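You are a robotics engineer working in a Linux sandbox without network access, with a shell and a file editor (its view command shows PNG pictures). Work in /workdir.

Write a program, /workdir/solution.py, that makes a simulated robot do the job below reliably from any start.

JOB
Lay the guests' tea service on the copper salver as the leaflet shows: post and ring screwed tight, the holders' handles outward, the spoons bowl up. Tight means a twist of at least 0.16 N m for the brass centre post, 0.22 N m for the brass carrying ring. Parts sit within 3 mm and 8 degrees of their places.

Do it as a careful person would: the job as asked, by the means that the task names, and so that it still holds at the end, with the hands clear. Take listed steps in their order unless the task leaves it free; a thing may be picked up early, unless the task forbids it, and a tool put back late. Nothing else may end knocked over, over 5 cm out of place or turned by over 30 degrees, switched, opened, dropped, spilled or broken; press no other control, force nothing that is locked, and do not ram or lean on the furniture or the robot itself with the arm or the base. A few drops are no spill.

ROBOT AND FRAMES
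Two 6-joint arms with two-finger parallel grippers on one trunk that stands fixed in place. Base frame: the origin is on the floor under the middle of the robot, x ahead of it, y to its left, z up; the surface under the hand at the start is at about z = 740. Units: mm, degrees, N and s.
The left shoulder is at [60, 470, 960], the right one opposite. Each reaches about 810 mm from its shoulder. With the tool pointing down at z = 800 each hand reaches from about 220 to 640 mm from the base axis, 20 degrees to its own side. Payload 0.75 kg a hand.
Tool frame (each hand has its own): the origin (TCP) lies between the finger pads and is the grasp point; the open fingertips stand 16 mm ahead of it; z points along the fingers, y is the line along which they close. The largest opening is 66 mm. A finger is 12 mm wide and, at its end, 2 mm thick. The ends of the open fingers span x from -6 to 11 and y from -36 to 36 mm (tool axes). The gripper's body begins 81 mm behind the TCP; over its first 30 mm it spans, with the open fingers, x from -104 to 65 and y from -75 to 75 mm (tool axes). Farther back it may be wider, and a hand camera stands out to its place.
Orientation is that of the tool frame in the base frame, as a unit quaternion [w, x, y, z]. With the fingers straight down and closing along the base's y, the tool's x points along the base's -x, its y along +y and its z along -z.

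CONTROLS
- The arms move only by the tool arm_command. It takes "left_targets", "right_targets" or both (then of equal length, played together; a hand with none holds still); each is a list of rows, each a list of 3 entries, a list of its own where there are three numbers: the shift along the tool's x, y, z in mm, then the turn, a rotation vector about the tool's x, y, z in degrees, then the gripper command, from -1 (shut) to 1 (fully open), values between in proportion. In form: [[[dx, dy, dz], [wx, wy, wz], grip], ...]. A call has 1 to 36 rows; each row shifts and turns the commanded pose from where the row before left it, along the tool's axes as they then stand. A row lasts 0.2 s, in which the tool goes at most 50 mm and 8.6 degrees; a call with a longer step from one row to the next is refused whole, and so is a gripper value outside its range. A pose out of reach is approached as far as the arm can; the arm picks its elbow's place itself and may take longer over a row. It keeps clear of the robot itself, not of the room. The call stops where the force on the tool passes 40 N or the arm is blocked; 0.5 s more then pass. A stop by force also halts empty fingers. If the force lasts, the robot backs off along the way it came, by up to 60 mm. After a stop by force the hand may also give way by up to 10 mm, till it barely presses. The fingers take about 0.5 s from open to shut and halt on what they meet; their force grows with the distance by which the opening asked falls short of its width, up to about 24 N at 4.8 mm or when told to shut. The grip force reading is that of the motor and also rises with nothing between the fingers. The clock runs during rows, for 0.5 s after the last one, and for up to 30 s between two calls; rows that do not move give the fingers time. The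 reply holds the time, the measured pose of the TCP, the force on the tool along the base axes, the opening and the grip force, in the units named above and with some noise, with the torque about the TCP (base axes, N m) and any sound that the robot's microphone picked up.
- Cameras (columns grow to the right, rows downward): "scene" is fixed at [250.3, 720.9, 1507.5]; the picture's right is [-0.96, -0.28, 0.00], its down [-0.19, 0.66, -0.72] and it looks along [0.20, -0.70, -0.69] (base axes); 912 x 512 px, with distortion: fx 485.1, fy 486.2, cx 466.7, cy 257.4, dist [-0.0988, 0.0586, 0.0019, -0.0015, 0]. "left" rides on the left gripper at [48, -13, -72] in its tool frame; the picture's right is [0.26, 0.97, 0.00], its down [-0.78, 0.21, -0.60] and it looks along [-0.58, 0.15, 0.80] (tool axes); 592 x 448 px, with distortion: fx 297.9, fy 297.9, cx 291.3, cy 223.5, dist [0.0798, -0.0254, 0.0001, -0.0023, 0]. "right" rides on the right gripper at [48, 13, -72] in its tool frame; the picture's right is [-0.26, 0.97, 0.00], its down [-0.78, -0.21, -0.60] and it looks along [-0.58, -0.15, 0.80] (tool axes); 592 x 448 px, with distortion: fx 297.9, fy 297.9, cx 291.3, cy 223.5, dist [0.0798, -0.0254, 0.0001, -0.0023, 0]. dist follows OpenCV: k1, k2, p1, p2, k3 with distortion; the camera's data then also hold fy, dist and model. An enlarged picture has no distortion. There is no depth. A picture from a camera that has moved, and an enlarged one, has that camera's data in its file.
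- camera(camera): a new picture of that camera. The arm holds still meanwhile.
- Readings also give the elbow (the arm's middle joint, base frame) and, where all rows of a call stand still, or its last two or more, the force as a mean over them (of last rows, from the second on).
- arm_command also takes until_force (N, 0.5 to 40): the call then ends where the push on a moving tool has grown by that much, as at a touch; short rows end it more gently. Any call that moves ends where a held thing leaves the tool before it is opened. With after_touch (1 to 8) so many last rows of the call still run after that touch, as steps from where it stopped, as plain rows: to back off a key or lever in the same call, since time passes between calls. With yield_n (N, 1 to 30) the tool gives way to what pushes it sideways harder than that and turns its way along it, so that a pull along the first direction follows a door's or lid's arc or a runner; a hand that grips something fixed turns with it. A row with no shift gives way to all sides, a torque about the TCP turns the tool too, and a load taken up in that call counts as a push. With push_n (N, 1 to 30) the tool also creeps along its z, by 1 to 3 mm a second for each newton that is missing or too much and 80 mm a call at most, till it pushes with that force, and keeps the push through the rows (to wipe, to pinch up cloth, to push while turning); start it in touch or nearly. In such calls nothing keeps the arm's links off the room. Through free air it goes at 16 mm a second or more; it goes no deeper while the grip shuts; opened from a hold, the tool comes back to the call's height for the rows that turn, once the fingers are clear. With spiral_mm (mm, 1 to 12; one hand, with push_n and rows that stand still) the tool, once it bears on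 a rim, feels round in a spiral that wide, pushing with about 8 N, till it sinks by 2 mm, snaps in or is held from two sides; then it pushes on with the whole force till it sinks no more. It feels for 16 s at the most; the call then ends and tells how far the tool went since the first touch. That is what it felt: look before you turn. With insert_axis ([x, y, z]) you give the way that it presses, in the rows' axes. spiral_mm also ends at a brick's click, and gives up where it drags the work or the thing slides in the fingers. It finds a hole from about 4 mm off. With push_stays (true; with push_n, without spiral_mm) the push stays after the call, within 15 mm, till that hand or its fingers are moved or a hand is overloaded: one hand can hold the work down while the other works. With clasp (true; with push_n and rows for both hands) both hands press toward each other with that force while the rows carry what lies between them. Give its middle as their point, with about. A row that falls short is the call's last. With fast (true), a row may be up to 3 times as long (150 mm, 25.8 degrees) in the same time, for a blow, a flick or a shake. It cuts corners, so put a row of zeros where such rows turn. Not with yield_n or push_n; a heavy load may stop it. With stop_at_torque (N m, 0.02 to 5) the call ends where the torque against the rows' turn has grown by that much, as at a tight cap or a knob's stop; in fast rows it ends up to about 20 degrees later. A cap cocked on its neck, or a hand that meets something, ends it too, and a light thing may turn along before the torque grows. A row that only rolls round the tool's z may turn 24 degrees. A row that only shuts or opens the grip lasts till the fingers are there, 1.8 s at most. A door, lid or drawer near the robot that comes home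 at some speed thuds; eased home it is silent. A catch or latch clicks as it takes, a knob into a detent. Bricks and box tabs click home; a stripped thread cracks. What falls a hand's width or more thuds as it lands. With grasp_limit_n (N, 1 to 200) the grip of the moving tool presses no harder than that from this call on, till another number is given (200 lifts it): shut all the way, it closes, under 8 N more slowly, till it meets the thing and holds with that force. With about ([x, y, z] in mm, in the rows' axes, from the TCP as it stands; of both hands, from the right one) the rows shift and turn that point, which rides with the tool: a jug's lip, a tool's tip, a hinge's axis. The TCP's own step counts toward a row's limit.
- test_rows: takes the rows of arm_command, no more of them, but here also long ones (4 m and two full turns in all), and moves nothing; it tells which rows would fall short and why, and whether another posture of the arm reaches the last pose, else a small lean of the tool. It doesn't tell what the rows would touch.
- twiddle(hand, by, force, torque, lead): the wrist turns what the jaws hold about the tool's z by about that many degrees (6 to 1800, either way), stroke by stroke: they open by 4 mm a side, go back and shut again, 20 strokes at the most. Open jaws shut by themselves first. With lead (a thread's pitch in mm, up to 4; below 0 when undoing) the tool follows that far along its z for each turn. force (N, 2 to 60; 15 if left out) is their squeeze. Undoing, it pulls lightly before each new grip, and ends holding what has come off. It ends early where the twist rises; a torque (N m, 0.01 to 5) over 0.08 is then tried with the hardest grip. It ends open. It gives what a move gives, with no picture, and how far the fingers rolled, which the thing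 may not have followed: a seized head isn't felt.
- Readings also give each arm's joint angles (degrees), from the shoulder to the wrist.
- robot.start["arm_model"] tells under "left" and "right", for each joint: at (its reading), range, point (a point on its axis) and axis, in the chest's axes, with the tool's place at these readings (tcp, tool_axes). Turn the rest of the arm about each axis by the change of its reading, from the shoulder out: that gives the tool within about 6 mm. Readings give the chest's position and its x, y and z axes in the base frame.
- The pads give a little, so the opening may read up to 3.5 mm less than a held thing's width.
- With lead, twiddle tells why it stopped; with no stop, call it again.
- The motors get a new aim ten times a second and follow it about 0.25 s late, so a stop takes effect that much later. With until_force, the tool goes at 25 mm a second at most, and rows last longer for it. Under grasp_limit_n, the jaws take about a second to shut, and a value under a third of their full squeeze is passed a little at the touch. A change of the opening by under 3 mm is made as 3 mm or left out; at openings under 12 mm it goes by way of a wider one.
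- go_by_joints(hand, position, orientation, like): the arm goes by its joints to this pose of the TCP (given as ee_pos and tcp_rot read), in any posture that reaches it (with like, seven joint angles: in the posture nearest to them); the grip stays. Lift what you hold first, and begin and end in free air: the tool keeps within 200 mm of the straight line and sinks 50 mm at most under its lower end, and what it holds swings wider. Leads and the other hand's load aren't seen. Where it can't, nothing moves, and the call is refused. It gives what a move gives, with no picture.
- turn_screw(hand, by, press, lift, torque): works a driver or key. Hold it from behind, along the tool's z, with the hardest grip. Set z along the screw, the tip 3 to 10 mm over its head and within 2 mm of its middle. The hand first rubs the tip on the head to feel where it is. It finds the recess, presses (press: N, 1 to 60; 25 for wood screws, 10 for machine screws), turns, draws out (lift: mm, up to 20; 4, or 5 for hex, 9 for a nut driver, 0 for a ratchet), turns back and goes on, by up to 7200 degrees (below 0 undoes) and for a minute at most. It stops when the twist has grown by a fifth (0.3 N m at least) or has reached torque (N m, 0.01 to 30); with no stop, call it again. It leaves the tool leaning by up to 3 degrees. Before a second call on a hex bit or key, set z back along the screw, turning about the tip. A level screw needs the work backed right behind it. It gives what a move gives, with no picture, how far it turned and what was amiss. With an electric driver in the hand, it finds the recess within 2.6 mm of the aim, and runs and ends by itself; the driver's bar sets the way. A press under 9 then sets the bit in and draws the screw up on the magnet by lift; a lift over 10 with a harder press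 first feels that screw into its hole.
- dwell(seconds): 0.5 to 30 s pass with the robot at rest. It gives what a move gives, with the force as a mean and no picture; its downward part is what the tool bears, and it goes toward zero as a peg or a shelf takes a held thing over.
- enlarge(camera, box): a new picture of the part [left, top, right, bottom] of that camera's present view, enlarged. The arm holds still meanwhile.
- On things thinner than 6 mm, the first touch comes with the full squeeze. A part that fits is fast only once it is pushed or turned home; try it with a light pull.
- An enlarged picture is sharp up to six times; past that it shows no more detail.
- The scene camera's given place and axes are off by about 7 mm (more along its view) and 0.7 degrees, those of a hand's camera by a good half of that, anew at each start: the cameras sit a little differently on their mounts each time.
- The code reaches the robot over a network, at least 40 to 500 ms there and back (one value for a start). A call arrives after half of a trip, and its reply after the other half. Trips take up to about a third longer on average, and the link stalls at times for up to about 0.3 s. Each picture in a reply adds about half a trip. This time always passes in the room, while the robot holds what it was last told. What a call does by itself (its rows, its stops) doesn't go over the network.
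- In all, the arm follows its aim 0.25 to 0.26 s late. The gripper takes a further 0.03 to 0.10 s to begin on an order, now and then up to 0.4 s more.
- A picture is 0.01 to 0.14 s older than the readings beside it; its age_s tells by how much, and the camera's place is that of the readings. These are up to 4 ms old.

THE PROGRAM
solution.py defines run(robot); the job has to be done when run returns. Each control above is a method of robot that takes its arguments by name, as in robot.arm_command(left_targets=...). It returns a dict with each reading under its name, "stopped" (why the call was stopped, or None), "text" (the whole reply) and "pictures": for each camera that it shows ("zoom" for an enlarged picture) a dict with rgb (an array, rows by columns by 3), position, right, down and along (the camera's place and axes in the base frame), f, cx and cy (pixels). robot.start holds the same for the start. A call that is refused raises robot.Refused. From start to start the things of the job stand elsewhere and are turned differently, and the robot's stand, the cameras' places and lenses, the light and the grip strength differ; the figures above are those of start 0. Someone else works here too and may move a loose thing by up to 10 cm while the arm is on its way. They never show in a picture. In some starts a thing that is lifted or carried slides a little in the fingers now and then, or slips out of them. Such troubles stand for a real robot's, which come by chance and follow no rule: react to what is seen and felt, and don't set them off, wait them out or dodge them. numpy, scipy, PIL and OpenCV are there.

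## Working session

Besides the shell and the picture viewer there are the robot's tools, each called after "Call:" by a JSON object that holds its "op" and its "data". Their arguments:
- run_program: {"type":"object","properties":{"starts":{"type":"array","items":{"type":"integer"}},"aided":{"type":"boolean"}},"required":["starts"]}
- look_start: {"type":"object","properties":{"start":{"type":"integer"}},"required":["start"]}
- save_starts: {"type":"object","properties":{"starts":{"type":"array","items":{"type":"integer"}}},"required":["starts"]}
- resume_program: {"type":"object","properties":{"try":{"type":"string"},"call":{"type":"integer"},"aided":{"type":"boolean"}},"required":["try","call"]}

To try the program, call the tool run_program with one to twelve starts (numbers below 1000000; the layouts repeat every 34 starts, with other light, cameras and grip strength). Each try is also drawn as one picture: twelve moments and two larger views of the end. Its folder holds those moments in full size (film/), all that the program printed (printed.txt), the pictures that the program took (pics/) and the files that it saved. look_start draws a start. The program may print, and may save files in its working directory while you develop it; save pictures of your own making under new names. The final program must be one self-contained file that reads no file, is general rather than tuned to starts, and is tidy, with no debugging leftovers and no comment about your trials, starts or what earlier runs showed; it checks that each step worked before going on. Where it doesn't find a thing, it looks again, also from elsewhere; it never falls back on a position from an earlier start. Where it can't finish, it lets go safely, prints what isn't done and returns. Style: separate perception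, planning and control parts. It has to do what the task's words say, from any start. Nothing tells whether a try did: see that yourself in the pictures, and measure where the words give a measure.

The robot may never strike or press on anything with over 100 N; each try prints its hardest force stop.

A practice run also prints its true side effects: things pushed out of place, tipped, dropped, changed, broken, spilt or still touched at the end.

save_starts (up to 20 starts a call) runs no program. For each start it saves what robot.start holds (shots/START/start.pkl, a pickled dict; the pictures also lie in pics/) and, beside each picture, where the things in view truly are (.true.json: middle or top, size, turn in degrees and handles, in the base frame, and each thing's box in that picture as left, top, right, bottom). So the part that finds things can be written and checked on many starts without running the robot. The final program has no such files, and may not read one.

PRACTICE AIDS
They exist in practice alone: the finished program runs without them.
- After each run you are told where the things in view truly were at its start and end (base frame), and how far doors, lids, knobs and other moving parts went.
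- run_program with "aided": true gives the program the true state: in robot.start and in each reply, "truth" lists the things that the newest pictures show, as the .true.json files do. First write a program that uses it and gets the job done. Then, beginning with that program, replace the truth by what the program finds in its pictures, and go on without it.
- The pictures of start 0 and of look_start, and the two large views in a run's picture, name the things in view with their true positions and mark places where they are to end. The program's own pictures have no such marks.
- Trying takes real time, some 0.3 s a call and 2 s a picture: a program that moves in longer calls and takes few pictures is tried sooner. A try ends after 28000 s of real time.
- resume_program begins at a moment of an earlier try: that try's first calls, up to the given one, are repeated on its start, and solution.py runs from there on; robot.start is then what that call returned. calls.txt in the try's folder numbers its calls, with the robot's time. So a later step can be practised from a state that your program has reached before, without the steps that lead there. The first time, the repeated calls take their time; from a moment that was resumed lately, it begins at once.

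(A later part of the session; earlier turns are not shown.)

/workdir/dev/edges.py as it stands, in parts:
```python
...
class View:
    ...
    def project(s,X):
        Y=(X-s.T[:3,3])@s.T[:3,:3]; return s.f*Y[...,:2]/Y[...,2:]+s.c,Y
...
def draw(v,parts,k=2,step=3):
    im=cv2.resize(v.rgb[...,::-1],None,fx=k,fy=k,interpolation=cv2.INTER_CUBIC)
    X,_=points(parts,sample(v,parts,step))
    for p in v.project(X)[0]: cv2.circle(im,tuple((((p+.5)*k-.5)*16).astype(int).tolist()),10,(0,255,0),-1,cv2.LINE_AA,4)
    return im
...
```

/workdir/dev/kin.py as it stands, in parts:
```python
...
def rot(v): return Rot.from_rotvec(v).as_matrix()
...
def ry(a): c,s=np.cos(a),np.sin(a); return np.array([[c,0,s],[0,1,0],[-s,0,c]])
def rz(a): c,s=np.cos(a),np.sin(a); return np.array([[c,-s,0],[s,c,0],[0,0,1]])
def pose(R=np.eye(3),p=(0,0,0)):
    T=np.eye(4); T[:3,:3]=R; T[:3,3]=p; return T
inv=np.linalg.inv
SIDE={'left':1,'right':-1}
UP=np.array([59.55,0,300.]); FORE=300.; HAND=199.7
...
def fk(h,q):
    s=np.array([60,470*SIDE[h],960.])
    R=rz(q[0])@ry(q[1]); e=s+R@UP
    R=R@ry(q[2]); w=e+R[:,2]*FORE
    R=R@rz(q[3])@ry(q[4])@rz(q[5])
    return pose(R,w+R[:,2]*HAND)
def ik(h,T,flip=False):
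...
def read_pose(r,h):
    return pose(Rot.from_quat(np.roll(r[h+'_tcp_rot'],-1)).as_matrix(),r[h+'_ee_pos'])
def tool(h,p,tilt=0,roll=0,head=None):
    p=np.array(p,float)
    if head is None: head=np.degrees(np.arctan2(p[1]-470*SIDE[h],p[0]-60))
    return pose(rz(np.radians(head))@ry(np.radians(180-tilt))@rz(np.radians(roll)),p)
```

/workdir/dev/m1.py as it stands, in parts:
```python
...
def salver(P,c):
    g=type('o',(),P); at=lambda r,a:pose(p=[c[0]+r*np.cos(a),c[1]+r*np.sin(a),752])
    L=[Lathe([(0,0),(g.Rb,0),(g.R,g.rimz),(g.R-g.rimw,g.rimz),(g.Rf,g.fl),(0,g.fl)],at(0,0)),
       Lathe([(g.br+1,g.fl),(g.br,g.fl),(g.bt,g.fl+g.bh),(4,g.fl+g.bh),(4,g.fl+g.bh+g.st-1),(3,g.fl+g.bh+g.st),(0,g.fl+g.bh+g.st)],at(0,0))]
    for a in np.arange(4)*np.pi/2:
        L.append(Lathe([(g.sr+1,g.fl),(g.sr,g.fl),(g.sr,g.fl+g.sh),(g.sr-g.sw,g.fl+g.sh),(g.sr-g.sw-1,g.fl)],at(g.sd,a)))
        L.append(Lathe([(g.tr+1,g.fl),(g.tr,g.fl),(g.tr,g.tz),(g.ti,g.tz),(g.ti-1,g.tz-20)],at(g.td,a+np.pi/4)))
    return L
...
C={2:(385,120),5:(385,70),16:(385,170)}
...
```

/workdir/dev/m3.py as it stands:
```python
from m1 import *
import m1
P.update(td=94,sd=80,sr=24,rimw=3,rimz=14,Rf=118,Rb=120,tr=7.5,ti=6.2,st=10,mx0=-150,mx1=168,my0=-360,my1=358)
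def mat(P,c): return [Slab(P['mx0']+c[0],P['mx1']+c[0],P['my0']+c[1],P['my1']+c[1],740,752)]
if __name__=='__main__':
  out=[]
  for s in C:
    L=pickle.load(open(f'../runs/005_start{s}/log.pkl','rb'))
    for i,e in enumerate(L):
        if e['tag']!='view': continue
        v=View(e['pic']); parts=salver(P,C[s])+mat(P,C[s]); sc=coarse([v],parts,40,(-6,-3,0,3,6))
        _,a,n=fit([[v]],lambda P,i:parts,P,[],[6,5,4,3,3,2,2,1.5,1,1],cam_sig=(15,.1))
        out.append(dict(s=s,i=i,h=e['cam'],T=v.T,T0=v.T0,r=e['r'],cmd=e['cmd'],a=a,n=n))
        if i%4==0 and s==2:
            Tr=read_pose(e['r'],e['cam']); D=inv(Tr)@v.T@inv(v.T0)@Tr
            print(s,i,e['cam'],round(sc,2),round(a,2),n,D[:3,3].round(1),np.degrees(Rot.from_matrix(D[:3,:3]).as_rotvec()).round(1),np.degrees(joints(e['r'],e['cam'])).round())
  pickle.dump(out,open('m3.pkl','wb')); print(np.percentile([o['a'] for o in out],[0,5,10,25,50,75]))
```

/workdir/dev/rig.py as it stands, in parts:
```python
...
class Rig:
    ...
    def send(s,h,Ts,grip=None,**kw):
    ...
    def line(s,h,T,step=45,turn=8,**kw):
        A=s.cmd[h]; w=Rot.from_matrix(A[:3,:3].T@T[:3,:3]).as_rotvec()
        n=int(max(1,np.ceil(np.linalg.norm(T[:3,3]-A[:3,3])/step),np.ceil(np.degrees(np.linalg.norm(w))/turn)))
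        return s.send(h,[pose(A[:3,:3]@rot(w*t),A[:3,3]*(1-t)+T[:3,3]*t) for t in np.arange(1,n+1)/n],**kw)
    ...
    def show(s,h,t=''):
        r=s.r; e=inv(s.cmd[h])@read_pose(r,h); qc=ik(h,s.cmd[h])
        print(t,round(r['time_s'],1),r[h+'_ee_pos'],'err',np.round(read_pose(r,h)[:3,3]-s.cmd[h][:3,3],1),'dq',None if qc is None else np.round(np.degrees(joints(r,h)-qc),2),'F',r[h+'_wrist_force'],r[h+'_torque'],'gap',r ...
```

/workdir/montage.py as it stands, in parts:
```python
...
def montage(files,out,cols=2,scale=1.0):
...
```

```bash
cd /workdir/dev; cat > m4.py <<'E'
from m3 import *
import m3
out=pickle.load(open('m3.pkl','rb'))
Ls={s:pickle.load(open(f'../runs/005_start{s}/log.pkl','rb')) for s in C}
sel=out[::4]; G=[]
for o in sel:
    v=View(Ls[o['s']][o['i']]['pic']); v.T=o['T']; G.append([v])
mod=lambda P,i:salver(P,C[sel[i]['s']])+m3.mat(P,C[sel[i]['s']])
P,a,n=fit(G,mod,P,['mx0','mx1','my0','my1'],[5,4,3,3,2],cam_sig=(15,.1))
P,a,n=fit(G,mod,P,['mx0','mx1','my0','my1','R','rimz','rimw','Rf','Rb','sr','sw','tr','ti'],[2,1.5,1,1,1],cam_sig=(15,.1))
print(a,n,{k:round(float(x),2) for k,x in P.items()})
montage([draw(G[i][0],mod(P,i),1.5,6) for i in (0,3,12,30)],'../v/m.png',2)
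del G
for o in out:
    v=View(Ls[o['s']][o['i']]['pic']); v.T=o['T']; parts=salver(P,C[o['s']])+m3.mat(P,C[o['s']])
    _,o['a'],o['n']=fit([[v]],lambda P,i:parts,P,[],[3,2,2,1.5,1,1],cam_sig=(15,.1)); o['T']=v.T
pickle.dump(out,open('m4.pkl','wb'))
E
time python3 m4.py
cat > d1.py <<'E'
from kin import *
import pickle
from scipy.optimize import least_squares
out=pickle.load(open('m4.pkl','rb'))
def frames(h,q):
    s=np.array([60,470*SIDE[h],960.]); R0=rz(q[0]); R1=R0@ry(q[1]); e=s+R1@UP; R2=R1@ry(q[2]); w=e+R2[:,2]*FORE; R3=R2@rz(q[3]); R4=R3@ry(q[4]); R5=R4@rz(q[5])
    return np.array([s,s,e,w,w,w]),np.array([[0,0,1],R0[:,1],R0[:,1],R2[:,2],R3[:,1],R4[:,2]]),pose(R5,w+R5[:,2]*HAND)
def grav(h,q):
    p,a,T=frames(h,q); m=[(.8,(p[1]+p[2])/2,2),(.8,(p[2]+p[3])/2,3),(.9,(T@[-12,0,-110,1])[:3],6)]; t=np.zeros(6)
    for kg,c,n in m: t[:n]+=(np.cross(c-p[:n],[0,0,-9.81e-3*kg])*a[:n]).sum(1)
    return t
def lg(T): return np.r_[T[:3,3],Rot.from_matrix(T[:3,:3]).as_rotvec()]
def ex(x): return pose(rot(x[3:]),x[:3])
MOUNT={h:np.mean([inv(read_pose(o['r'],h))@o['T0'] for o in out if o['h']==h],0) for h in SIDE}
for h in SIDE: u,_,vt=np.linalg.svd(MOUNT[h][:3,:3]); MOUNT[h][:3,:3]=u@vt
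if __name__=='__main__':
  np.set_printoptions(suppress=True,linewidth=200,precision=2); print(MOUNT)
  for s in (2,5,16):
    for h in SIDE:
        O=[o for o in out if o['s']==s and o['h']==h]; Q=[ik(h,o['T0']@inv(MOUNT[h])) for o in O]; Gv=[grav(h,q) for q in Q]
        E=[q-ik(h,o['cmd'][h]) for q,o in zip(Q,O)]
        for mode in (0,1,2,3):
            def res(x,raw=False):
                r=[]
                for o,q,g,e in zip(O,Q,Gv,E):
                    d=np.radians(x[:6]+(mode>0)*x[12:18]*g+(mode>1)*x[18:24]*np.tanh(g/.03))+(mode>2)*x[24:30]*e
                    r.append(lg(inv(fk(h,q+d))@o['T']@inv(ex(x[6:12]*[1,1,1,.01745,.01745,.01745])@MOUNT[h]))*[1,1,1,57.3,57.3,57.3])
                r=np.array(r)
                return r if raw else np.r_[(r*[1,1,1,4,4,4]).ravel(),x*.05]
            x=least_squares(res,np.zeros(30),loss='soft_l1').x
            print(s,h,mode,'rms',1.48*np.median(np.abs(res(x,True)),0),'off',x[:6],'mnt',x[6:12],'c',x[13:18] if mode else '',x[19:24] if mode>1 else '',x[24:] if mode>2 else '')
E
python3 d1.py
```

```text
0.7346885962390016 34778 {'R': 126.37, 'rimw': 3.83, 'rimz': 13.58, 'Rf': 118.55, 'Rb': 119.26, 'fl': 4.0, 'sd': 80.0, 'sr': 24.06, 'sw': 2.73, 'sh': 7.0, 'td': 94.0, 'tr': 6.99, 'ti': 5.28, 'tz': 44.0, 'br': 16.0, 'bt': 14.0, 'bh': 8.0, 'st': 10.0, 'mx0': -149.03, 'mx1': 168.37, 'my0': -359.0, 'my1': 357.39}
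{'left': array([[  0.26,  -0.78,  -0.58,  48.35],
       [  0.97,   0.21,   0.15, -12.82],
       [  0.  ,  -0.6 ,   0.8 , -72.07],
       [  0.  ,   0.  ,   0.  ,   1.  ]]), 'right': array([[ -0.25,  -0.78,  -0.58,  48.37],
       [  0.97,  -0.2 ,  -0.15,  12.88],
       [ -0.  ,  -0.6 ,   0.8 , -72.59],
       [  0.  ,   0.  ,   0.  ,   1.  ]])}
2 left 0 rms [0.64 0.72 0.47 0.1  0.17 0.06] off [ 1.37 -0.38  0.52 -3.39 -0.05 -2.42] mnt [ 2.34  0.87 -3.79 -0.19 -0.36  5.91] c   
2 left 1 rms [0.74 0.74 0.45 0.09 0.15 0.07] off [ 1.37 -0.39  0.42 -3.39 -0.04 -2.21] mnt [ 2.32  0.88 -4.01 -0.2  -0.37  5.7 ] c [ 0.    0.04 -0.01 -0.69 -1.21]  
2 left 2 rms [0.71 0.83 0.46 0.11 0.15 0.08] off [ 1.37 -0.19  0.25 -3.39 -0.06 -2.94] mnt [ 2.31  0.9  -4.11 -0.2  -0.37  6.43] c [ 0.    0.02 -0.4  -0.54  0.85] [-0.19  0.25  0.05 -0.03 -0.07] 
2 left 3 rms [0.66 0.84 0.51 0.11 0.15 0.08] off [ 1.37 -0.17  0.23 -3.36 -0.04 -2.33] mnt [ 2.42  0.82 -4.13 -0.19 -0.35  5.82] c [-0.    0.02 -0.37 -0.58  0.5 ] [-0.17  0.23  0.05 -0.03 -0.04] [0.06 0.01 0.07 0.08 0.07 0.04]
2 right 0 rms [0.35 0.71 0.66 0.11 0.12 0.15] off [ 0.66  0.72 -0.4  -1.78 -0.22 -3.15] mnt [ 3.47  7.4  -7.4  -0.37 -0.83  7.53] c   
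2 right 1 rms [0.36 0.64 0.49 0.14 0.11 0.05] off [ 0.66  0.69 -2.11 -1.77 -0.25 -0.95] mnt [ 4.23  7.37 -7.44 -0.39 -0.7   5.35] c [ 0.    0.45 -1.37  0.08 -0.03]  
2 right 2 rms [0.36 0.63 0.48 0.15 0.11 0.05] off [ 0.66  0.35 -1.08 -1.77 -0.28 -0.93] mnt [ 4.22  7.38 -7.45 -0.39 -0.7   5.34] c [ 0.    0.45 -1.32  0.04  2.62] [ 0.35 -1.07 -0.    0.04 -0.13] 
2 right 3 rms [0.39 0.59 0.5  0.13 0.09 0.07] off [ 0.67  0.33 -0.92 -1.69 -0.3  -0.78] mnt [ 4.31  7.37 -7.57 -0.4  -0.69  5.17] c [ 0.01  0.38 -1.28  0.05  1.55] [ 0.33 -0.92 -0.    0.04 -0.08] [0.16 0.04 0.08 0.11 0.03 0.07]
5 left 0 rms [0.58 0.65 0.45 0.1  0.12 0.05] off [ 0.63 -0.35  0.57 -1.84 -0.5  -0.94] mnt [-5.26 -0.67 -0.82 -0.2  -0.53  3.4 ] c   
5 left 1 rms [0.63 0.53 0.44 0.11 0.12 0.03] off [ 0.63 -0.51  0.08 -1.84 -0.47 -1.53] mnt [-5.19 -0.75 -0.85 -0.19 -0.51  3.99] c [ 0.02  0.13 -0.26 -0.38 -0.19]  
5 left 2 rms [0.62 0.54 0.43 0.11 0.12 0.03] off [ 0.63 -0.25  0.05 -1.84 -0.48 -1.87] mnt [-5.21 -0.79 -0.92 -0.18 -0.51  4.32] c [ 0.02  0.13 -0.56 -0.34  0.33] [-0.25  0.05  0.05 -0.01 -0.01] 
5 left 3 rms [0.64 0.57 0.45 0.1  0.13 0.03] off [ 0.63 -0.24  0.11 -1.83 -0.45 -2.06] mnt [-5.15 -0.82 -0.9  -0.18 -0.5   4.53] c [ 0.02  0.09 -0.4  -0.31  0.29] [-0.24  0.11  0.03 -0.02  0.01] [ 0.05 -0.    0.04  0.04  0.06  0.  ]
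5 right 0 rms [0.54 0.75 1.16 0.2  0.12 0.13] off [ 1.62  0.69 -0.14 -3.27 -1.15 24.  ] mnt [  2.3    1.63  -1.93   0.11  -0.63 -22.81] c   
5 right 1 rms [0.39 0.75 1.01 0.12 0.12 0.07] off [ 1.65  0.07 -2.38 -3.31 -1.04 26.58] mnt [  2.69   1.6   -1.08   0.05  -0.53 -25.35] c [ 0.07  0.59 -0.71 -0.18 -1.65]  
5 right 2 rms [0.43 0.71 1.01 0.12 0.16 0.07] off [ 1.65  0.03 -1.15 -3.31 -0.99 26.31] mnt [  2.72   1.58  -1.07   0.06  -0.51 -25.07] c [ 0.08  0.57 -0.46  0.01  2.79] [ 0.03 -1.15 -0.04 -0.08 -0.2 ] 
5 right 3 rms [0.41 0.63 0.7  0.16 0.13 0.07] off [ 1.65 -0.04 -1.08 -3.29 -1.1  25.41] mnt [  2.86   1.6   -1.11   0.05  -0.47 -24.17] c [ 0.08  0.55 -0.5  -0.06  3.13] [-0.04 -1.1  -0.06 -0.05 -0.2 ] [0.1  0.09 0.12 0.06 0.26 0.03]
16 left 0 rms [0.31 0.67 0.45 0.13 0.19 0.05] off [ 1.02 -0.14  0.12 -1.87  0.48 -0.04] mnt [-0.4  -1.13  2.9   0.02 -0.19  3.43] c   
16 left 1 rms [0.36 0.69 0.36 0.14 0.15 0.05] off [ 1.02  0.   -0.11 -1.88  0.37  0.02] mnt [-0.26 -1.1   2.05 -0.01 -0.16  3.38] c [-0.01  0.09 -0.54 -0.72  1.62]  
16 left 2 rms [0.34 0.7  0.36 0.14 0.15 0.06] off [ 1.02  0.01 -0.06 -1.88  0.36 -0.01] mnt [-0.3  -1.11  2.   -0.   -0.17  3.41] c [-0.02  0.09 -0.76 -0.8  -1.72] [ 0.01 -0.06  0.04  0.01  0.16] 
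16 left 3 rms [0.37 0.69 0.35 0.11 0.15 0.05] off [ 1.02  0.01 -0.09 -1.87  0.36  0.15] mnt [-0.35 -1.1   2.05 -0.   -0.19  3.26] c [-0.02  0.11 -0.59 -0.85 -1.21] [ 0.01 -0.09  0.05  0.02  0.14] [-0.04 -0.03 -0.01  0.02 -0.03 -0.06]
16 right 0 rms [0.3  0.55 0.52 0.12 0.05 0.06] off [-0.88  0.12 -0.01  2.17  0.58 -1.52] mnt [ 1.26  2.95 -3.76 -0.05 -0.44 -1.19] c   
16 right 1 rms [0.32 0.63 0.51 0.1  0.05 0.04] off [-0.88  0.29 -0.13  2.17  0.61 -1.17] mnt [ 1.25  2.9  -4.51 -0.01 -0.47 -1.54] c [-0.01  0.04 -0.24 -0.69 -0.39]  
16 right 2 rms [0.34 0.57 0.5  0.1  0.06 0.04] off [-0.88  0.16 -0.07  2.18  0.59 -0.41] mnt [ 1.23  2.9  -4.58 -0.02 -0.5  -2.31] c [-0.01  0.04 -0.86 -0.8  -0.5 ] [ 0.16 -0.07  0.1   0.03  0.01] 
16 right 3 rms [0.35 0.6  0.44 0.11 0.06 0.04] off [-0.88  0.16 -0.04  2.22  0.59 -0.48] mnt [ 1.24  2.9  -4.6  -0.02 -0.49 -2.25] c [-0.01  0.03 -0.92 -0.8  -0.76] [ 0.16 -0.04  0.11  0.02  0.03] [-0.05 -0.    0.01  0.07  0.04  0.04]
real	0m33.787s
user	0m32.304s
sys	0m0.608s
```

View /workdir/v/m.png

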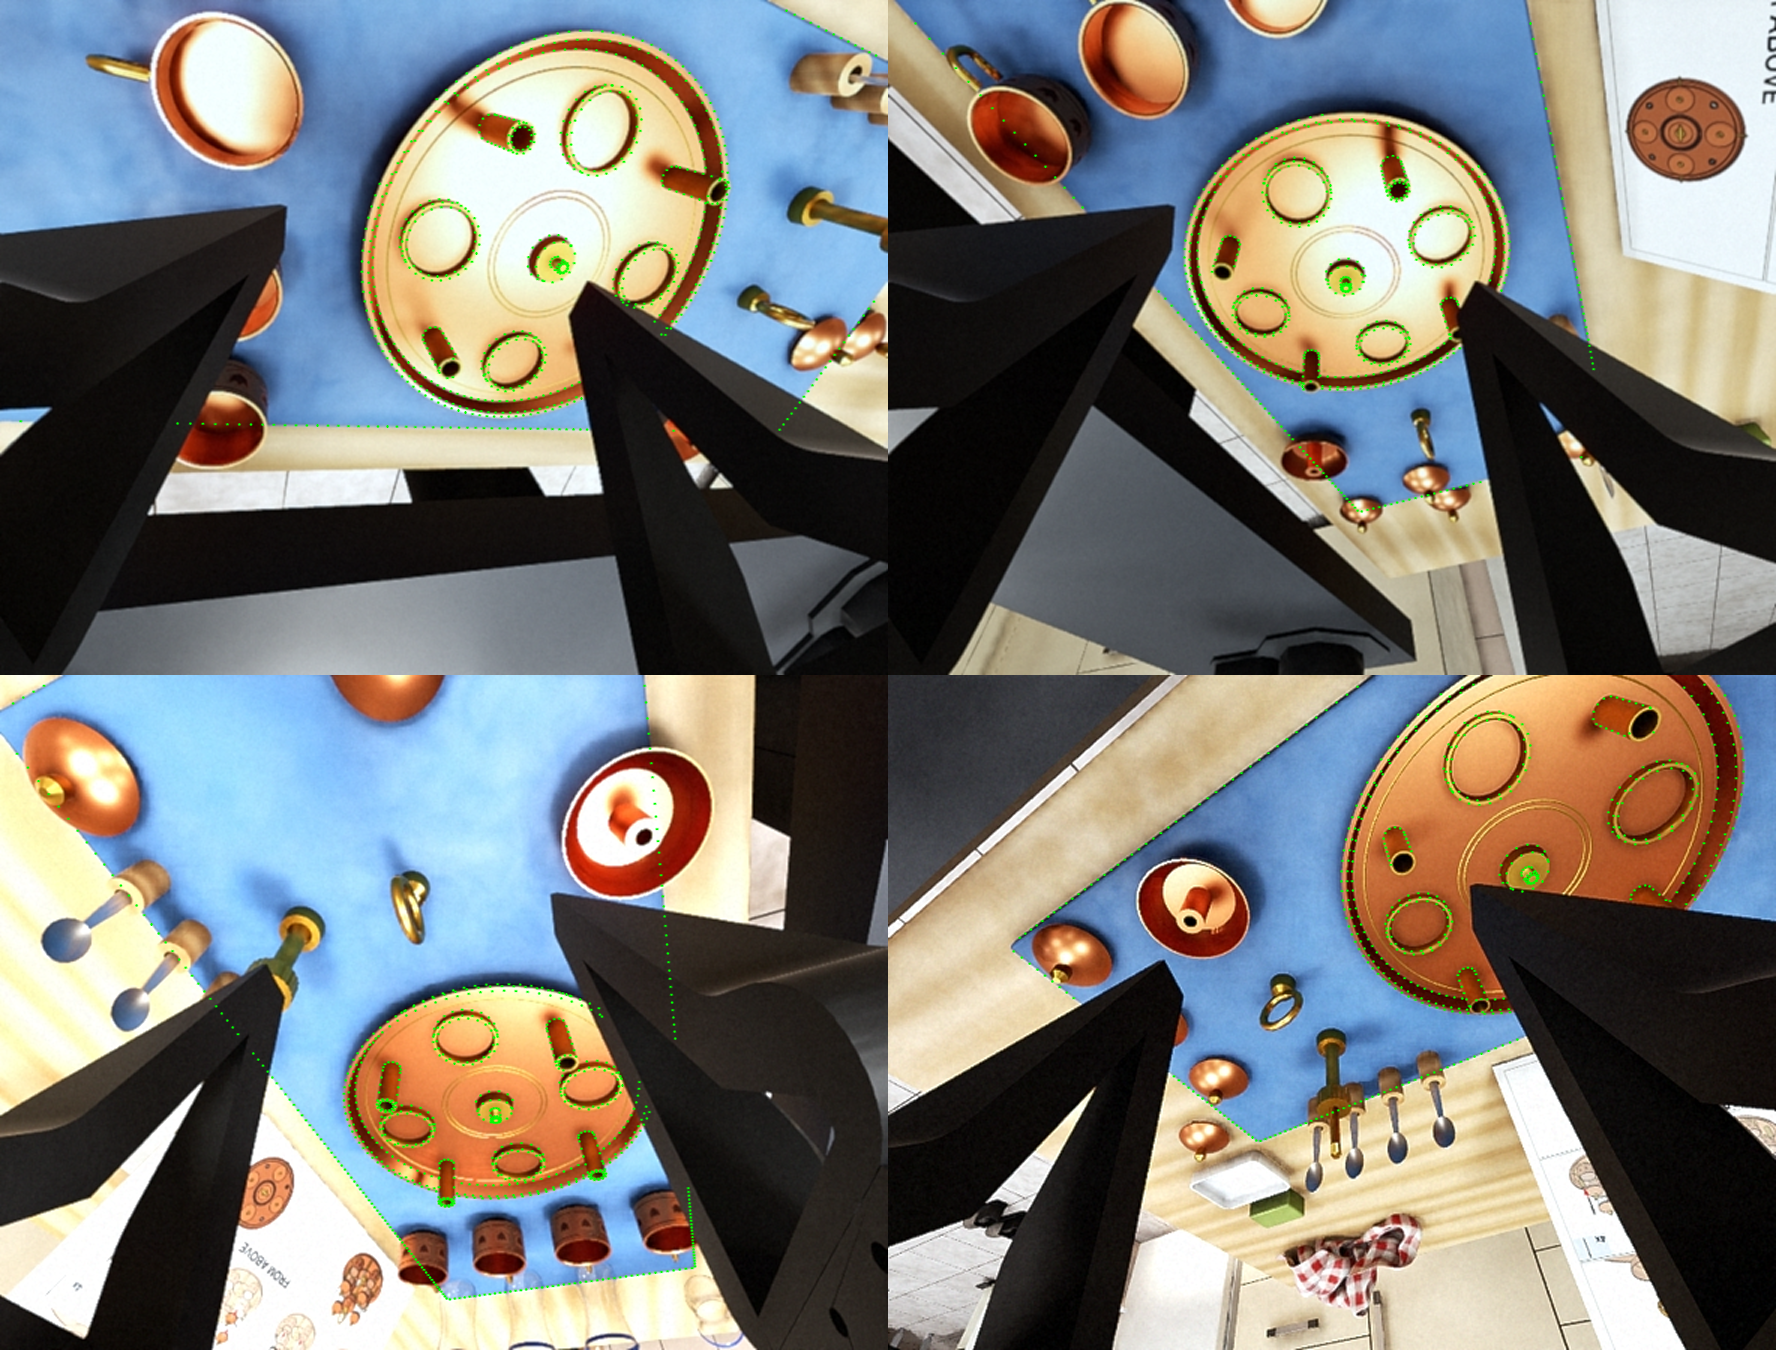

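```bash
cd /workdir
cd dev; cat > m5.py <<'E'
from m3 import *
_,Ts=pickle.load(open('m2.pkl','rb'))
def rect(v,base,w,h0,h1,k):
    d=v.T[:3,3]-base; d[2]=0; d/=np.linalg.norm(d); e=np.cross([0,0,1],d)
    a,z=np.meshgrid(np.arange(-w,w,1/k),np.arange(h1,h0,-1/k))
    u=v.project(base+a[...,None]*e+z[...,None]*np.array([0,0,1.]))[0].astype(np.float32)
    im=cv2.remap(np.ascontiguousarray(v.rgb[...,::-1]),u[...,0],u[...,1],cv2.INTER_CUBIC); o=im.copy()
    for zz in range(int(np.ceil(h0/10))*10,h1,10): y=int((h1-zz)*k); cv2.line(o,(0,y),(im.shape[1],y),(255,255,255),1); cv2.putText(im,str(zz),(2,y-2),0,.45,(0,0,0),1)
    for aa in range(-(w//10)*10,w,10): x=int((aa+w)*k); cv2.line(o,(x,0),(x,im.shape[0]),(255,255,255),1)
    return cv2.addWeighted(im,.65,o,.35,0)
if __name__=='__main__':
  ims=[]
  for s,i,d,w,h0,h1 in [(16,4,(75,-205),30,-15,135),(16,5,(0,-205),30,-15,65),(16,6,(142,-177),30,-15,115),(16,7,(-33,207),40,-25,70),(16,8,(-33,315),40,-25,110),(5,9,(139,-318),40,-30,60),(5,10,(-102,-205),45,-45,75)]:
    L=pickle.load(open(f'../runs/005_start{s}/log.pkl','rb')); v=View(L[i]['pic']); v.T=Ts[list(C).index(s)]
    ims.append(rect(v,np.r_[np.add(C[s],d),752.],w,h0,h1,6))
  H=900; M=np.hstack([np.pad(i,((0,H-i.shape[0]),(0,0),(0,0))) for i in ims[:3]+[ims[4]]]); N=np.hstack([np.pad(i,((0,720-i.shape[0]),(0,0),(0,0))) for i in [ims[3]]+ims[5:]])
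  cv2.imwrite('../v/m.png',np.vstack([M,np.pad(N,((0,0),(0,M.shape[1]-N.shape[1]),(0,0)))]))
E
python3 m5.py
```

```text
(no output)
```

View /workdir/v/m.png

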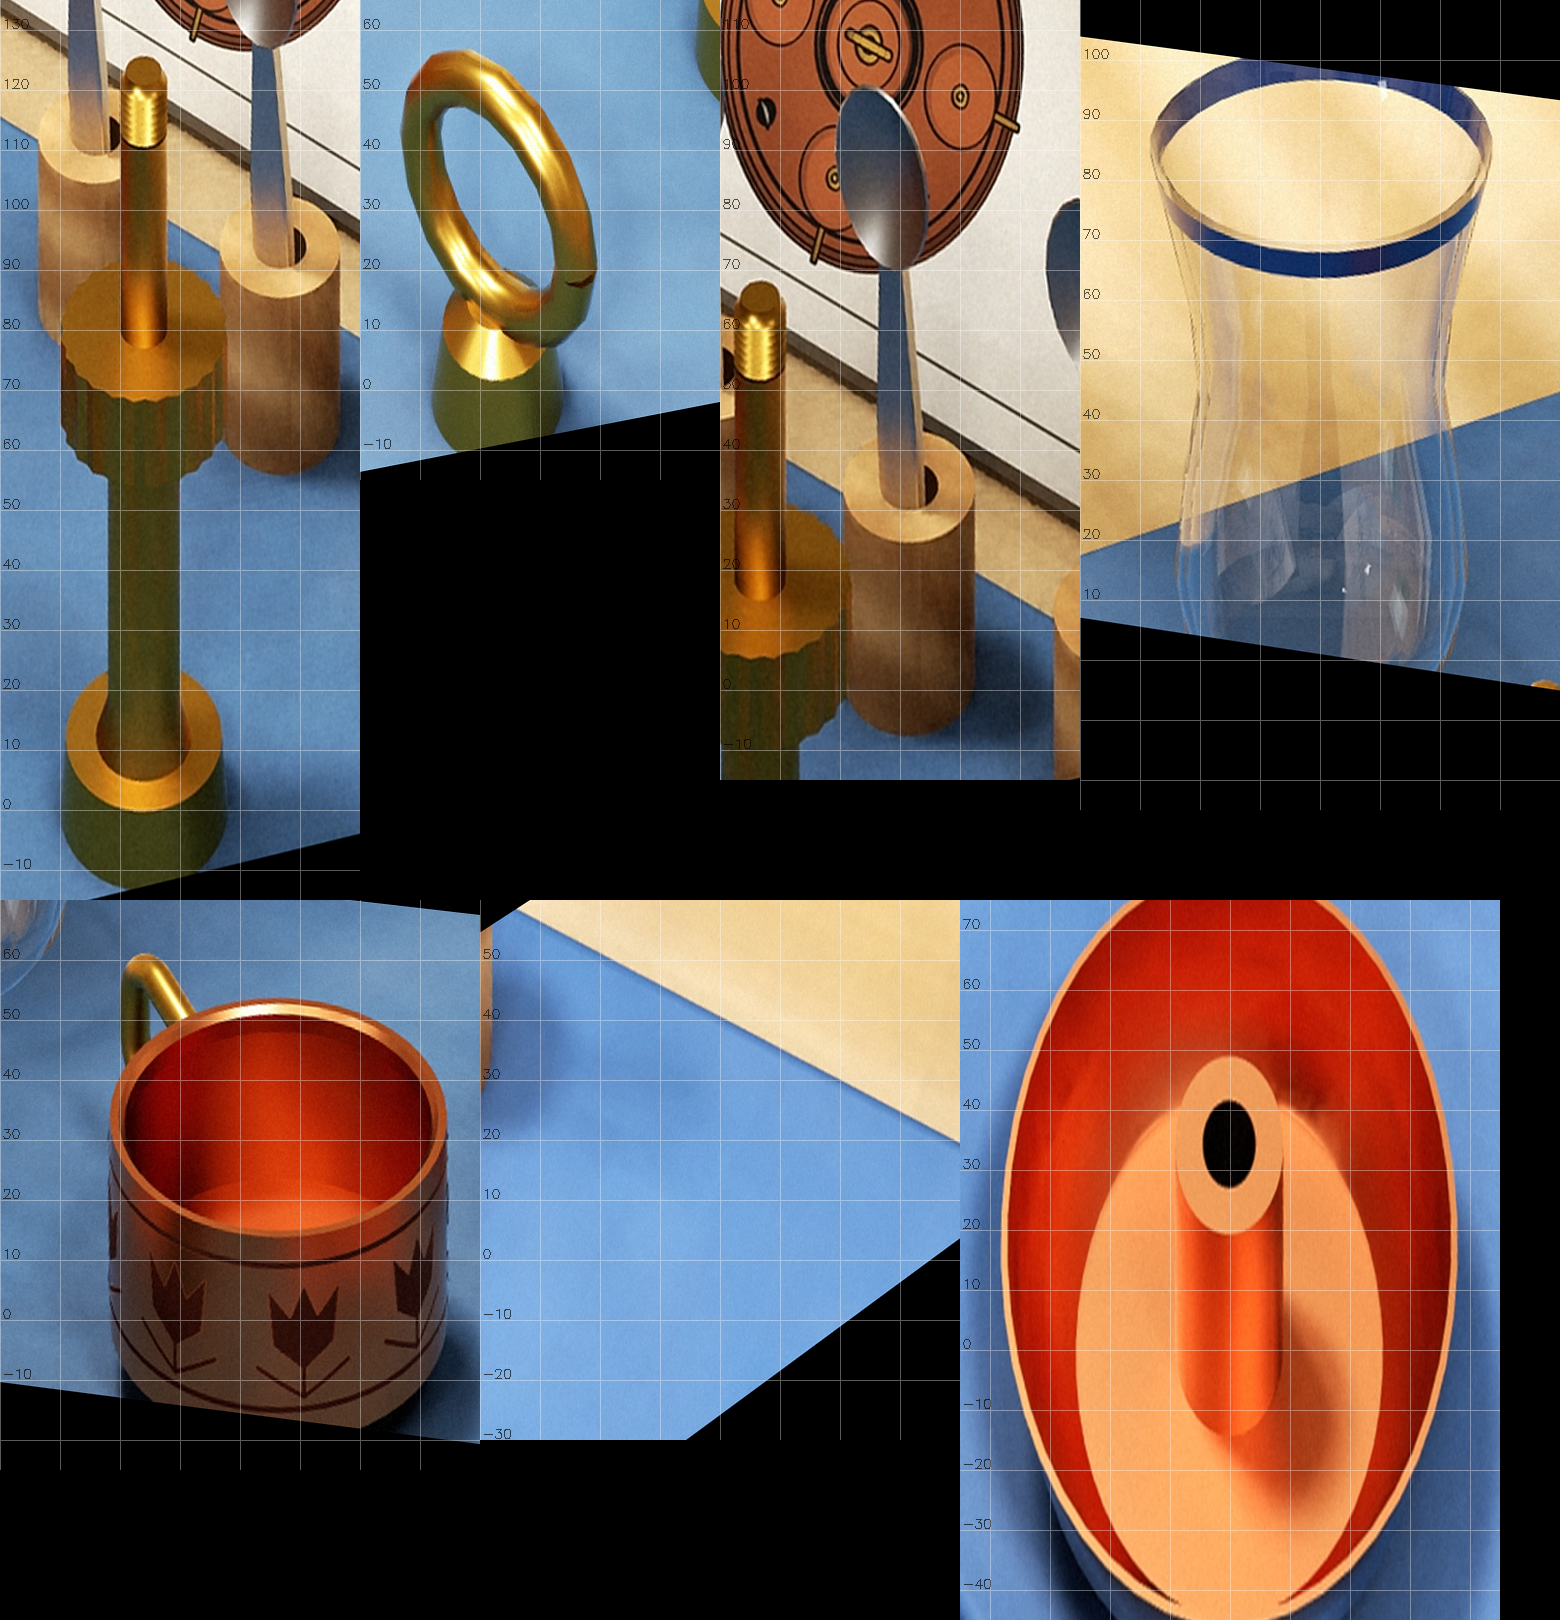

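```bash
cd /workdir; cat >> dev/rig.py <<'E'
    def anchor(s,h,T=None):
        T=s.cmd[h] if T is None else T
        s.r=s.robot.go_by_joints(hand=h,position=T[:3,3].tolist(),orientation=np.roll(Rot.from_matrix(T[:3,:3]).as_quat(),1).tolist(),like=s.r[h+'_joint angles']); s.cmd[h]=T
E
cat > solution.py <<'E'
import sys; sys.path.insert(0,'/workdir/dev')
from rig import *
def run(robot):
    sys.stdout=open('out.txt','w'); np.set_printoptions(suppress=True,linewidth=200,precision=2)
    g=Rig(robot); h='left'; D=[]
    T=tool(h,[440,120,950],15,0); g.anchor(h,T); g.show(h,'anchor'); q0=ik(h,T)
    def rec(q,tag):
        g.send(h,[fk(h,q)]); qm=ik(h,read_pose(g.r,h)); D.append((tag,np.degrees(q-q0),np.degrees(qm-q0),g.r[h+'_wrist_force'],g.r[h+'_torque']))
    for j in range(6):
        q=q0.copy(); st=np.radians([.1,.25,.25,.2,.2,.2][j])
        q[j]+=np.radians(3); rec(q,j)
        for k in range(12): q[j]-=st; rec(q,j)
        for k in range(10): q[j]+=st; rec(q,j)
    amp=np.radians([.5,1.5,1.5,1,1,1]); rng=np.random.default_rng(0)
    for k in range(10):
        q=q0+np.radians(rng.normal(0,1.5,6)); g.send(h,[fk(h,q)]); a=np.degrees(ik(h,read_pose(g.r,h))-q)
        g.send(h,[fk(h,q+amp*s) for s in (1,-.85,.7,-.55,.4,-.25,.1,0)]); print('dither',a,np.degrees(ik(h,read_pose(g.r,h))-q),read_pose(g.r,h)[:3,3]-g.cmd[h][:3,3])
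    pickle.dump(D,open('D.pkl','wb'))
    h='right'; T=tool(h,[420,-130,900],0,0); g.anchor(h,T); g.show(h,'anchor'); g.send(h,[T]*3,grip=-1); g.show(h)
    T=tool(h,[430,-150,790],0,0); g.line(h,T); g.show(h)
    for k in range(16): T=pose(p=[0,0,-3])@T; g.send(h,[T]); g.show(h,T[2,3])
    T=tool(h,[430,-150,800],0,0); g.line(h,T); g.show(h,'up')
    for f in (3,8):
        g.line(h,pose(p=[0,0,-60])@T,step=5,until_force=f); g.show(h,'guard'); print(g.r['text'][:300]); g.cmd[h]=read_pose(g.r,h)
        g.send(h,[g.cmd[h]]*2); g.show(h,'still'); g.line(h,T); g.show(h,'up'); g.anchor(h); g.show(h,'anchor')
    g.line(h,pose(p=[0,0,-25])@T); g.show(h)
    g.send(h,[g.cmd[h]]*10,push_n=4); g.show(h,'push'); print(g.r['text'][:300]);  g.cmd[h]=read_pose(g.r,h)
    g.send(h,[g.cmd[h]]*2); g.show(h,'still'); g.line(h,T); g.show(h,'up')
    sys.stdout.flush()
E
```

```text
(no output)
```

Call:
{"op": "run_program", "data": {"starts": [2]}}

```text
start 2: the program crashed; ended at 112 s after 143 calls; force stops 0; side effects: none; picture: runs/006_start2/film.png
truly, at the start (base frame, mm): copper service salver middle [385.0, 120.0, 774.0], turned -90.0 degrees; copper sugar dish middle [253.0, -77.0, 769.0], turned -4.0 degrees; copper glass holder middle [266.0, 327.0, 774.0], turned 90.0 degrees; blue-rimmed tea glass middle [226.0, 560.0, 765.0], turned -168.0 degrees; copper glass lid middle [246.0, -224.0, 770.0], turned -69.0 degrees; guest spoon middle [527.0, -15.0, 804.0], turned -90.0 degrees; copper glass holder middle [352.0, 327.0, 774.0], turned 90.0 degrees; blue-rimmed tea glass middle [352.0, 435.0, 795.0], turned -90.0 degrees; copper glass lid middle [356.0, -266.0, 761.0], turned 2.0 degrees; guest spoon middle [527.0, -57.0, 804.0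], turned -90.0 degrees; copper glass holder middle [438.0, 327.0, 774.0], turned 90.0 degrees; blue-rimmed tea glass middle [438.0, 435.0, 795.0], turned -90.0 degrees; copper glass lid middle [347.0, -193.0, 770.0], turned -88.0 degrees; guest spoon middle [527.0, -99.0, 804.0], turned -90.0 degrees; copper glass holder middle [524.0, 327.0, 774.0], turned 90.0 degrees; blue-rimmed tea glass middle [524.0, 435.0, 795.0], turned -90.0 degrees
truly, at the end (base frame, mm): copper service salver middle [385.0, 120.0, 774.0], turned -90.0 degrees; copper sugar dish middle [253.0, -77.0, 769.0], turned -4.0 degrees; copper glass holder middle [266.0, 327.0, 774.0], turned 90.0 degrees; blue-rimmed tea glass middle [226.0, 560.0, 765.0], turned -168.0 degrees; copper glass lid middle [246.0, -224.0, 770.0], turned -69.0 degrees; guest spoon middle [527.0, -15.0, 804.0], turned -90.0 degrees; copper glass holder middle [352.0, 327.0, 774.0], turned 90.0 degrees; blue-rimmed tea glass middle [352.0, 435.0, 795.0], turned -90.0 degrees; copper glass lid middle [356.0, -266.0, 761.0], turned 2.0 degrees; guest spoon middle [527.0, -57.0, 804.0], turned -90.0 degrees; copper glass holder middle [438.0, 327.0, 774.0], turned 90.0 degrees; blue-rimmed tea glass middle [438.0, 435.0, 795.0], turned -90.0 degrees; copper glass lid middle [347.0, -193.0, 770.0], turned -88.0 degrees; guest spoon middle [527.0, -99.0, 804.0], turned -90.0 degrees; copper glass holder middle [524.0, 327.0, 774.0], turned 90.0 degrees; blue-rimmed tea glass middle [524.0, 435.0, 795.0], turned -90.0 degrees
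Traceback (most recent call last):
  File "solution.py", line 17, in run
    g.send(h,[fk(h,q+amp*s) for s in (1,-.85,.7,-.55,.4,-.25,.1,0)]); print('dither',a,np.degrees(ik(h,read_pose(g.r,h))-q),read_pose(g.r,h)[:3,3]-g.cmd[h][:3,3])
    ~~~~~~^^^^^^^^^^^^^^^^^^^^^^^^^^^^^^^^^^^^^^^^^^^^^^^^^^^^^^^^^^
  File "/workdir/dev/rig.py", line 13, in send
    s.r=s.robot.arm_command(**{h+'_targets':rows[i:i+36]},**kw)
        ~~~~~~~~~~~~~~~~~~~^^^^^^^^^^^^^^^^^^^^^^^^^^^^^^^^^^^^
Refused: row 2 steps farther than a row can; nothing moved
```

```bash
cd /workdir; d=$(ls -d runs/* | tail -1); cat $d/out.txt | grep -v '^left_\|^right_\|^time_s' | cut -c1-220; python3 -c "
import pickle,numpy as np
np.set_printoptions(suppress=True,linewidth=250,precision=2)
D=pickle.load(open('$d/D.pkl','rb'))
for j in range(6):
    print(j,'cmd',np.array([d[1][j] for d in D if d[0]==j])); print('  got',np.array([d[2][j] for d in D if d[0]==j]))
"
```

```text
anchor 1.6 [438.4, 120.4, 932.0] err [ -1.6   0.4 -18. ] dq [-0.15  2.17 -0.32  0.2   0.65 -0.2 ] F [6.5, -6.4, -0.4] [0.08, 0.12, 0.02] gap 65.9 0.1 
dither [-0.14  1.09 -0.17 -0.07  0.63  0.45] [ 0.01  1.08  0.5  -0.01  0.23  0.07] [ -2.53   2.46 -12.86]Traceback (most recent call last):
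  File "<string>", line 4, in <module>
    D=pickle.load(open('runs/006_start2/D.pkl','rb'))
                  ~~~~^^^^^^^^^^^^^^^^^^^^^^^^^^^^^^
FileNotFoundError: [Errno 2] No such file or directory: 'runs/006_start2/D.pkl'
```

```bash
cd /workdir; sed -i 's/amp=np.radians(\[.5,1.5,1.5,1,1,1\])/amp=np.radians([.5,1.6,-1.4,1,1,1])/; s/q=q0+np.radians(rng.normal(0,1.5,6)); g.send(h,\[fk(h,q)\])/q=q0+np.radians(rng.normal(0,1.5,6)); g.line(h,fk(h,q))/' solution.py
```

```text
(no output)
```

Call:
{"op": "run_program", "data": {"starts": [2]}}

```text
start 2: the program ran to its end; ended at 172 s after 191 calls; force stops 1, the hardest at 42 N; side effects: none; picture: runs/007_start2/film.png
truly, at the start (base frame, mm): copper service salver middle [385.0, 120.0, 774.0], turned -90.0 degrees; copper sugar dish middle [253.0, -77.0, 769.0], turned -4.0 degrees; copper glass holder middle [266.0, 327.0, 774.0], turned 90.0 degrees; blue-rimmed tea glass middle [226.0, 560.0, 765.0], turned -168.0 degrees; copper glass lid middle [246.0, -224.0, 770.0], turned -69.0 degrees; guest spoon middle [527.0, -15.0, 804.0], turned -90.0 degrees; copper glass holder middle [352.0, 327.0, 774.0], turned 90.0 degrees; blue-rimmed tea glass middle [352.0, 435.0, 795.0], turned -90.0 degrees; copper glass lid middle [356.0, -266.0, 761.0], turned 2.0 degrees; guest spoon middle [527.0, -57.0, 804.0], turned -90.0 degrees; copper glass holder middle [438.0, 327.0, 774.0], turned 90.0 degrees; blue-rimmed tea glass middle [438.0, 435.0, 795.0], turned -90.0 degrees; copper glass lid middle [347.0, -193.0, 770.0], turned -88.0 degrees; guest spoon middle [527.0, -99.0, 804.0], turned -90.0 degrees; copper glass holder middle [524.0, 327.0, 774.0], turned 90.0 degrees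; blue-rimmed tea glass middle [524.0, 435.0, 795.0], turned -90.0 degrees
truly, at the end (base frame, mm): copper service salver middle [385.0, 120.0, 774.0], turned -90.0 degrees; copper sugar dish middle [253.0, -77.0, 769.0], turned -4.0 degrees; copper glass holder middle [266.0, 327.0, 774.0], turned 90.0 degrees; blue-rimmed tea glass middle [226.0, 560.0, 765.0], turned -168.0 degrees; copper glass lid middle [246.0, -224.0, 770.0], turned -69.0 degrees; guest spoon middle [527.0, -15.0, 804.0], turned -90.0 degrees; copper glass holder middle [352.0, 327.0, 774.0], turned 90.0 degrees; blue-rimmed tea glass middle [352.0, 435.0, 795.0], turned -90.0 degrees; copper glass lid middle [356.0, -266.0, 761.0], turned 2.0 degrees; guest spoon middle [527.0, -57.0, 804.0], turned -90.0 degrees; copper glass holder middle [438.0, 327.0, 774.0], turned 90.0 degrees; blue-rimmed tea glass middle [438.0, 435.0, 795.0], turned -90.0 degrees; copper glass lid middle [347.0, -193.0, 770.0], turned -88.0 degrees; guest spoon middle [527.0, -99.0, 804.0], turned -90.0 degrees; copper glass holder middle [524.0, 327.0, 774.0], turned 90.0 degrees; blue-rimmed tea glass middle [524.0, 435.0, 795.0], turned -90.0 degrees
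```

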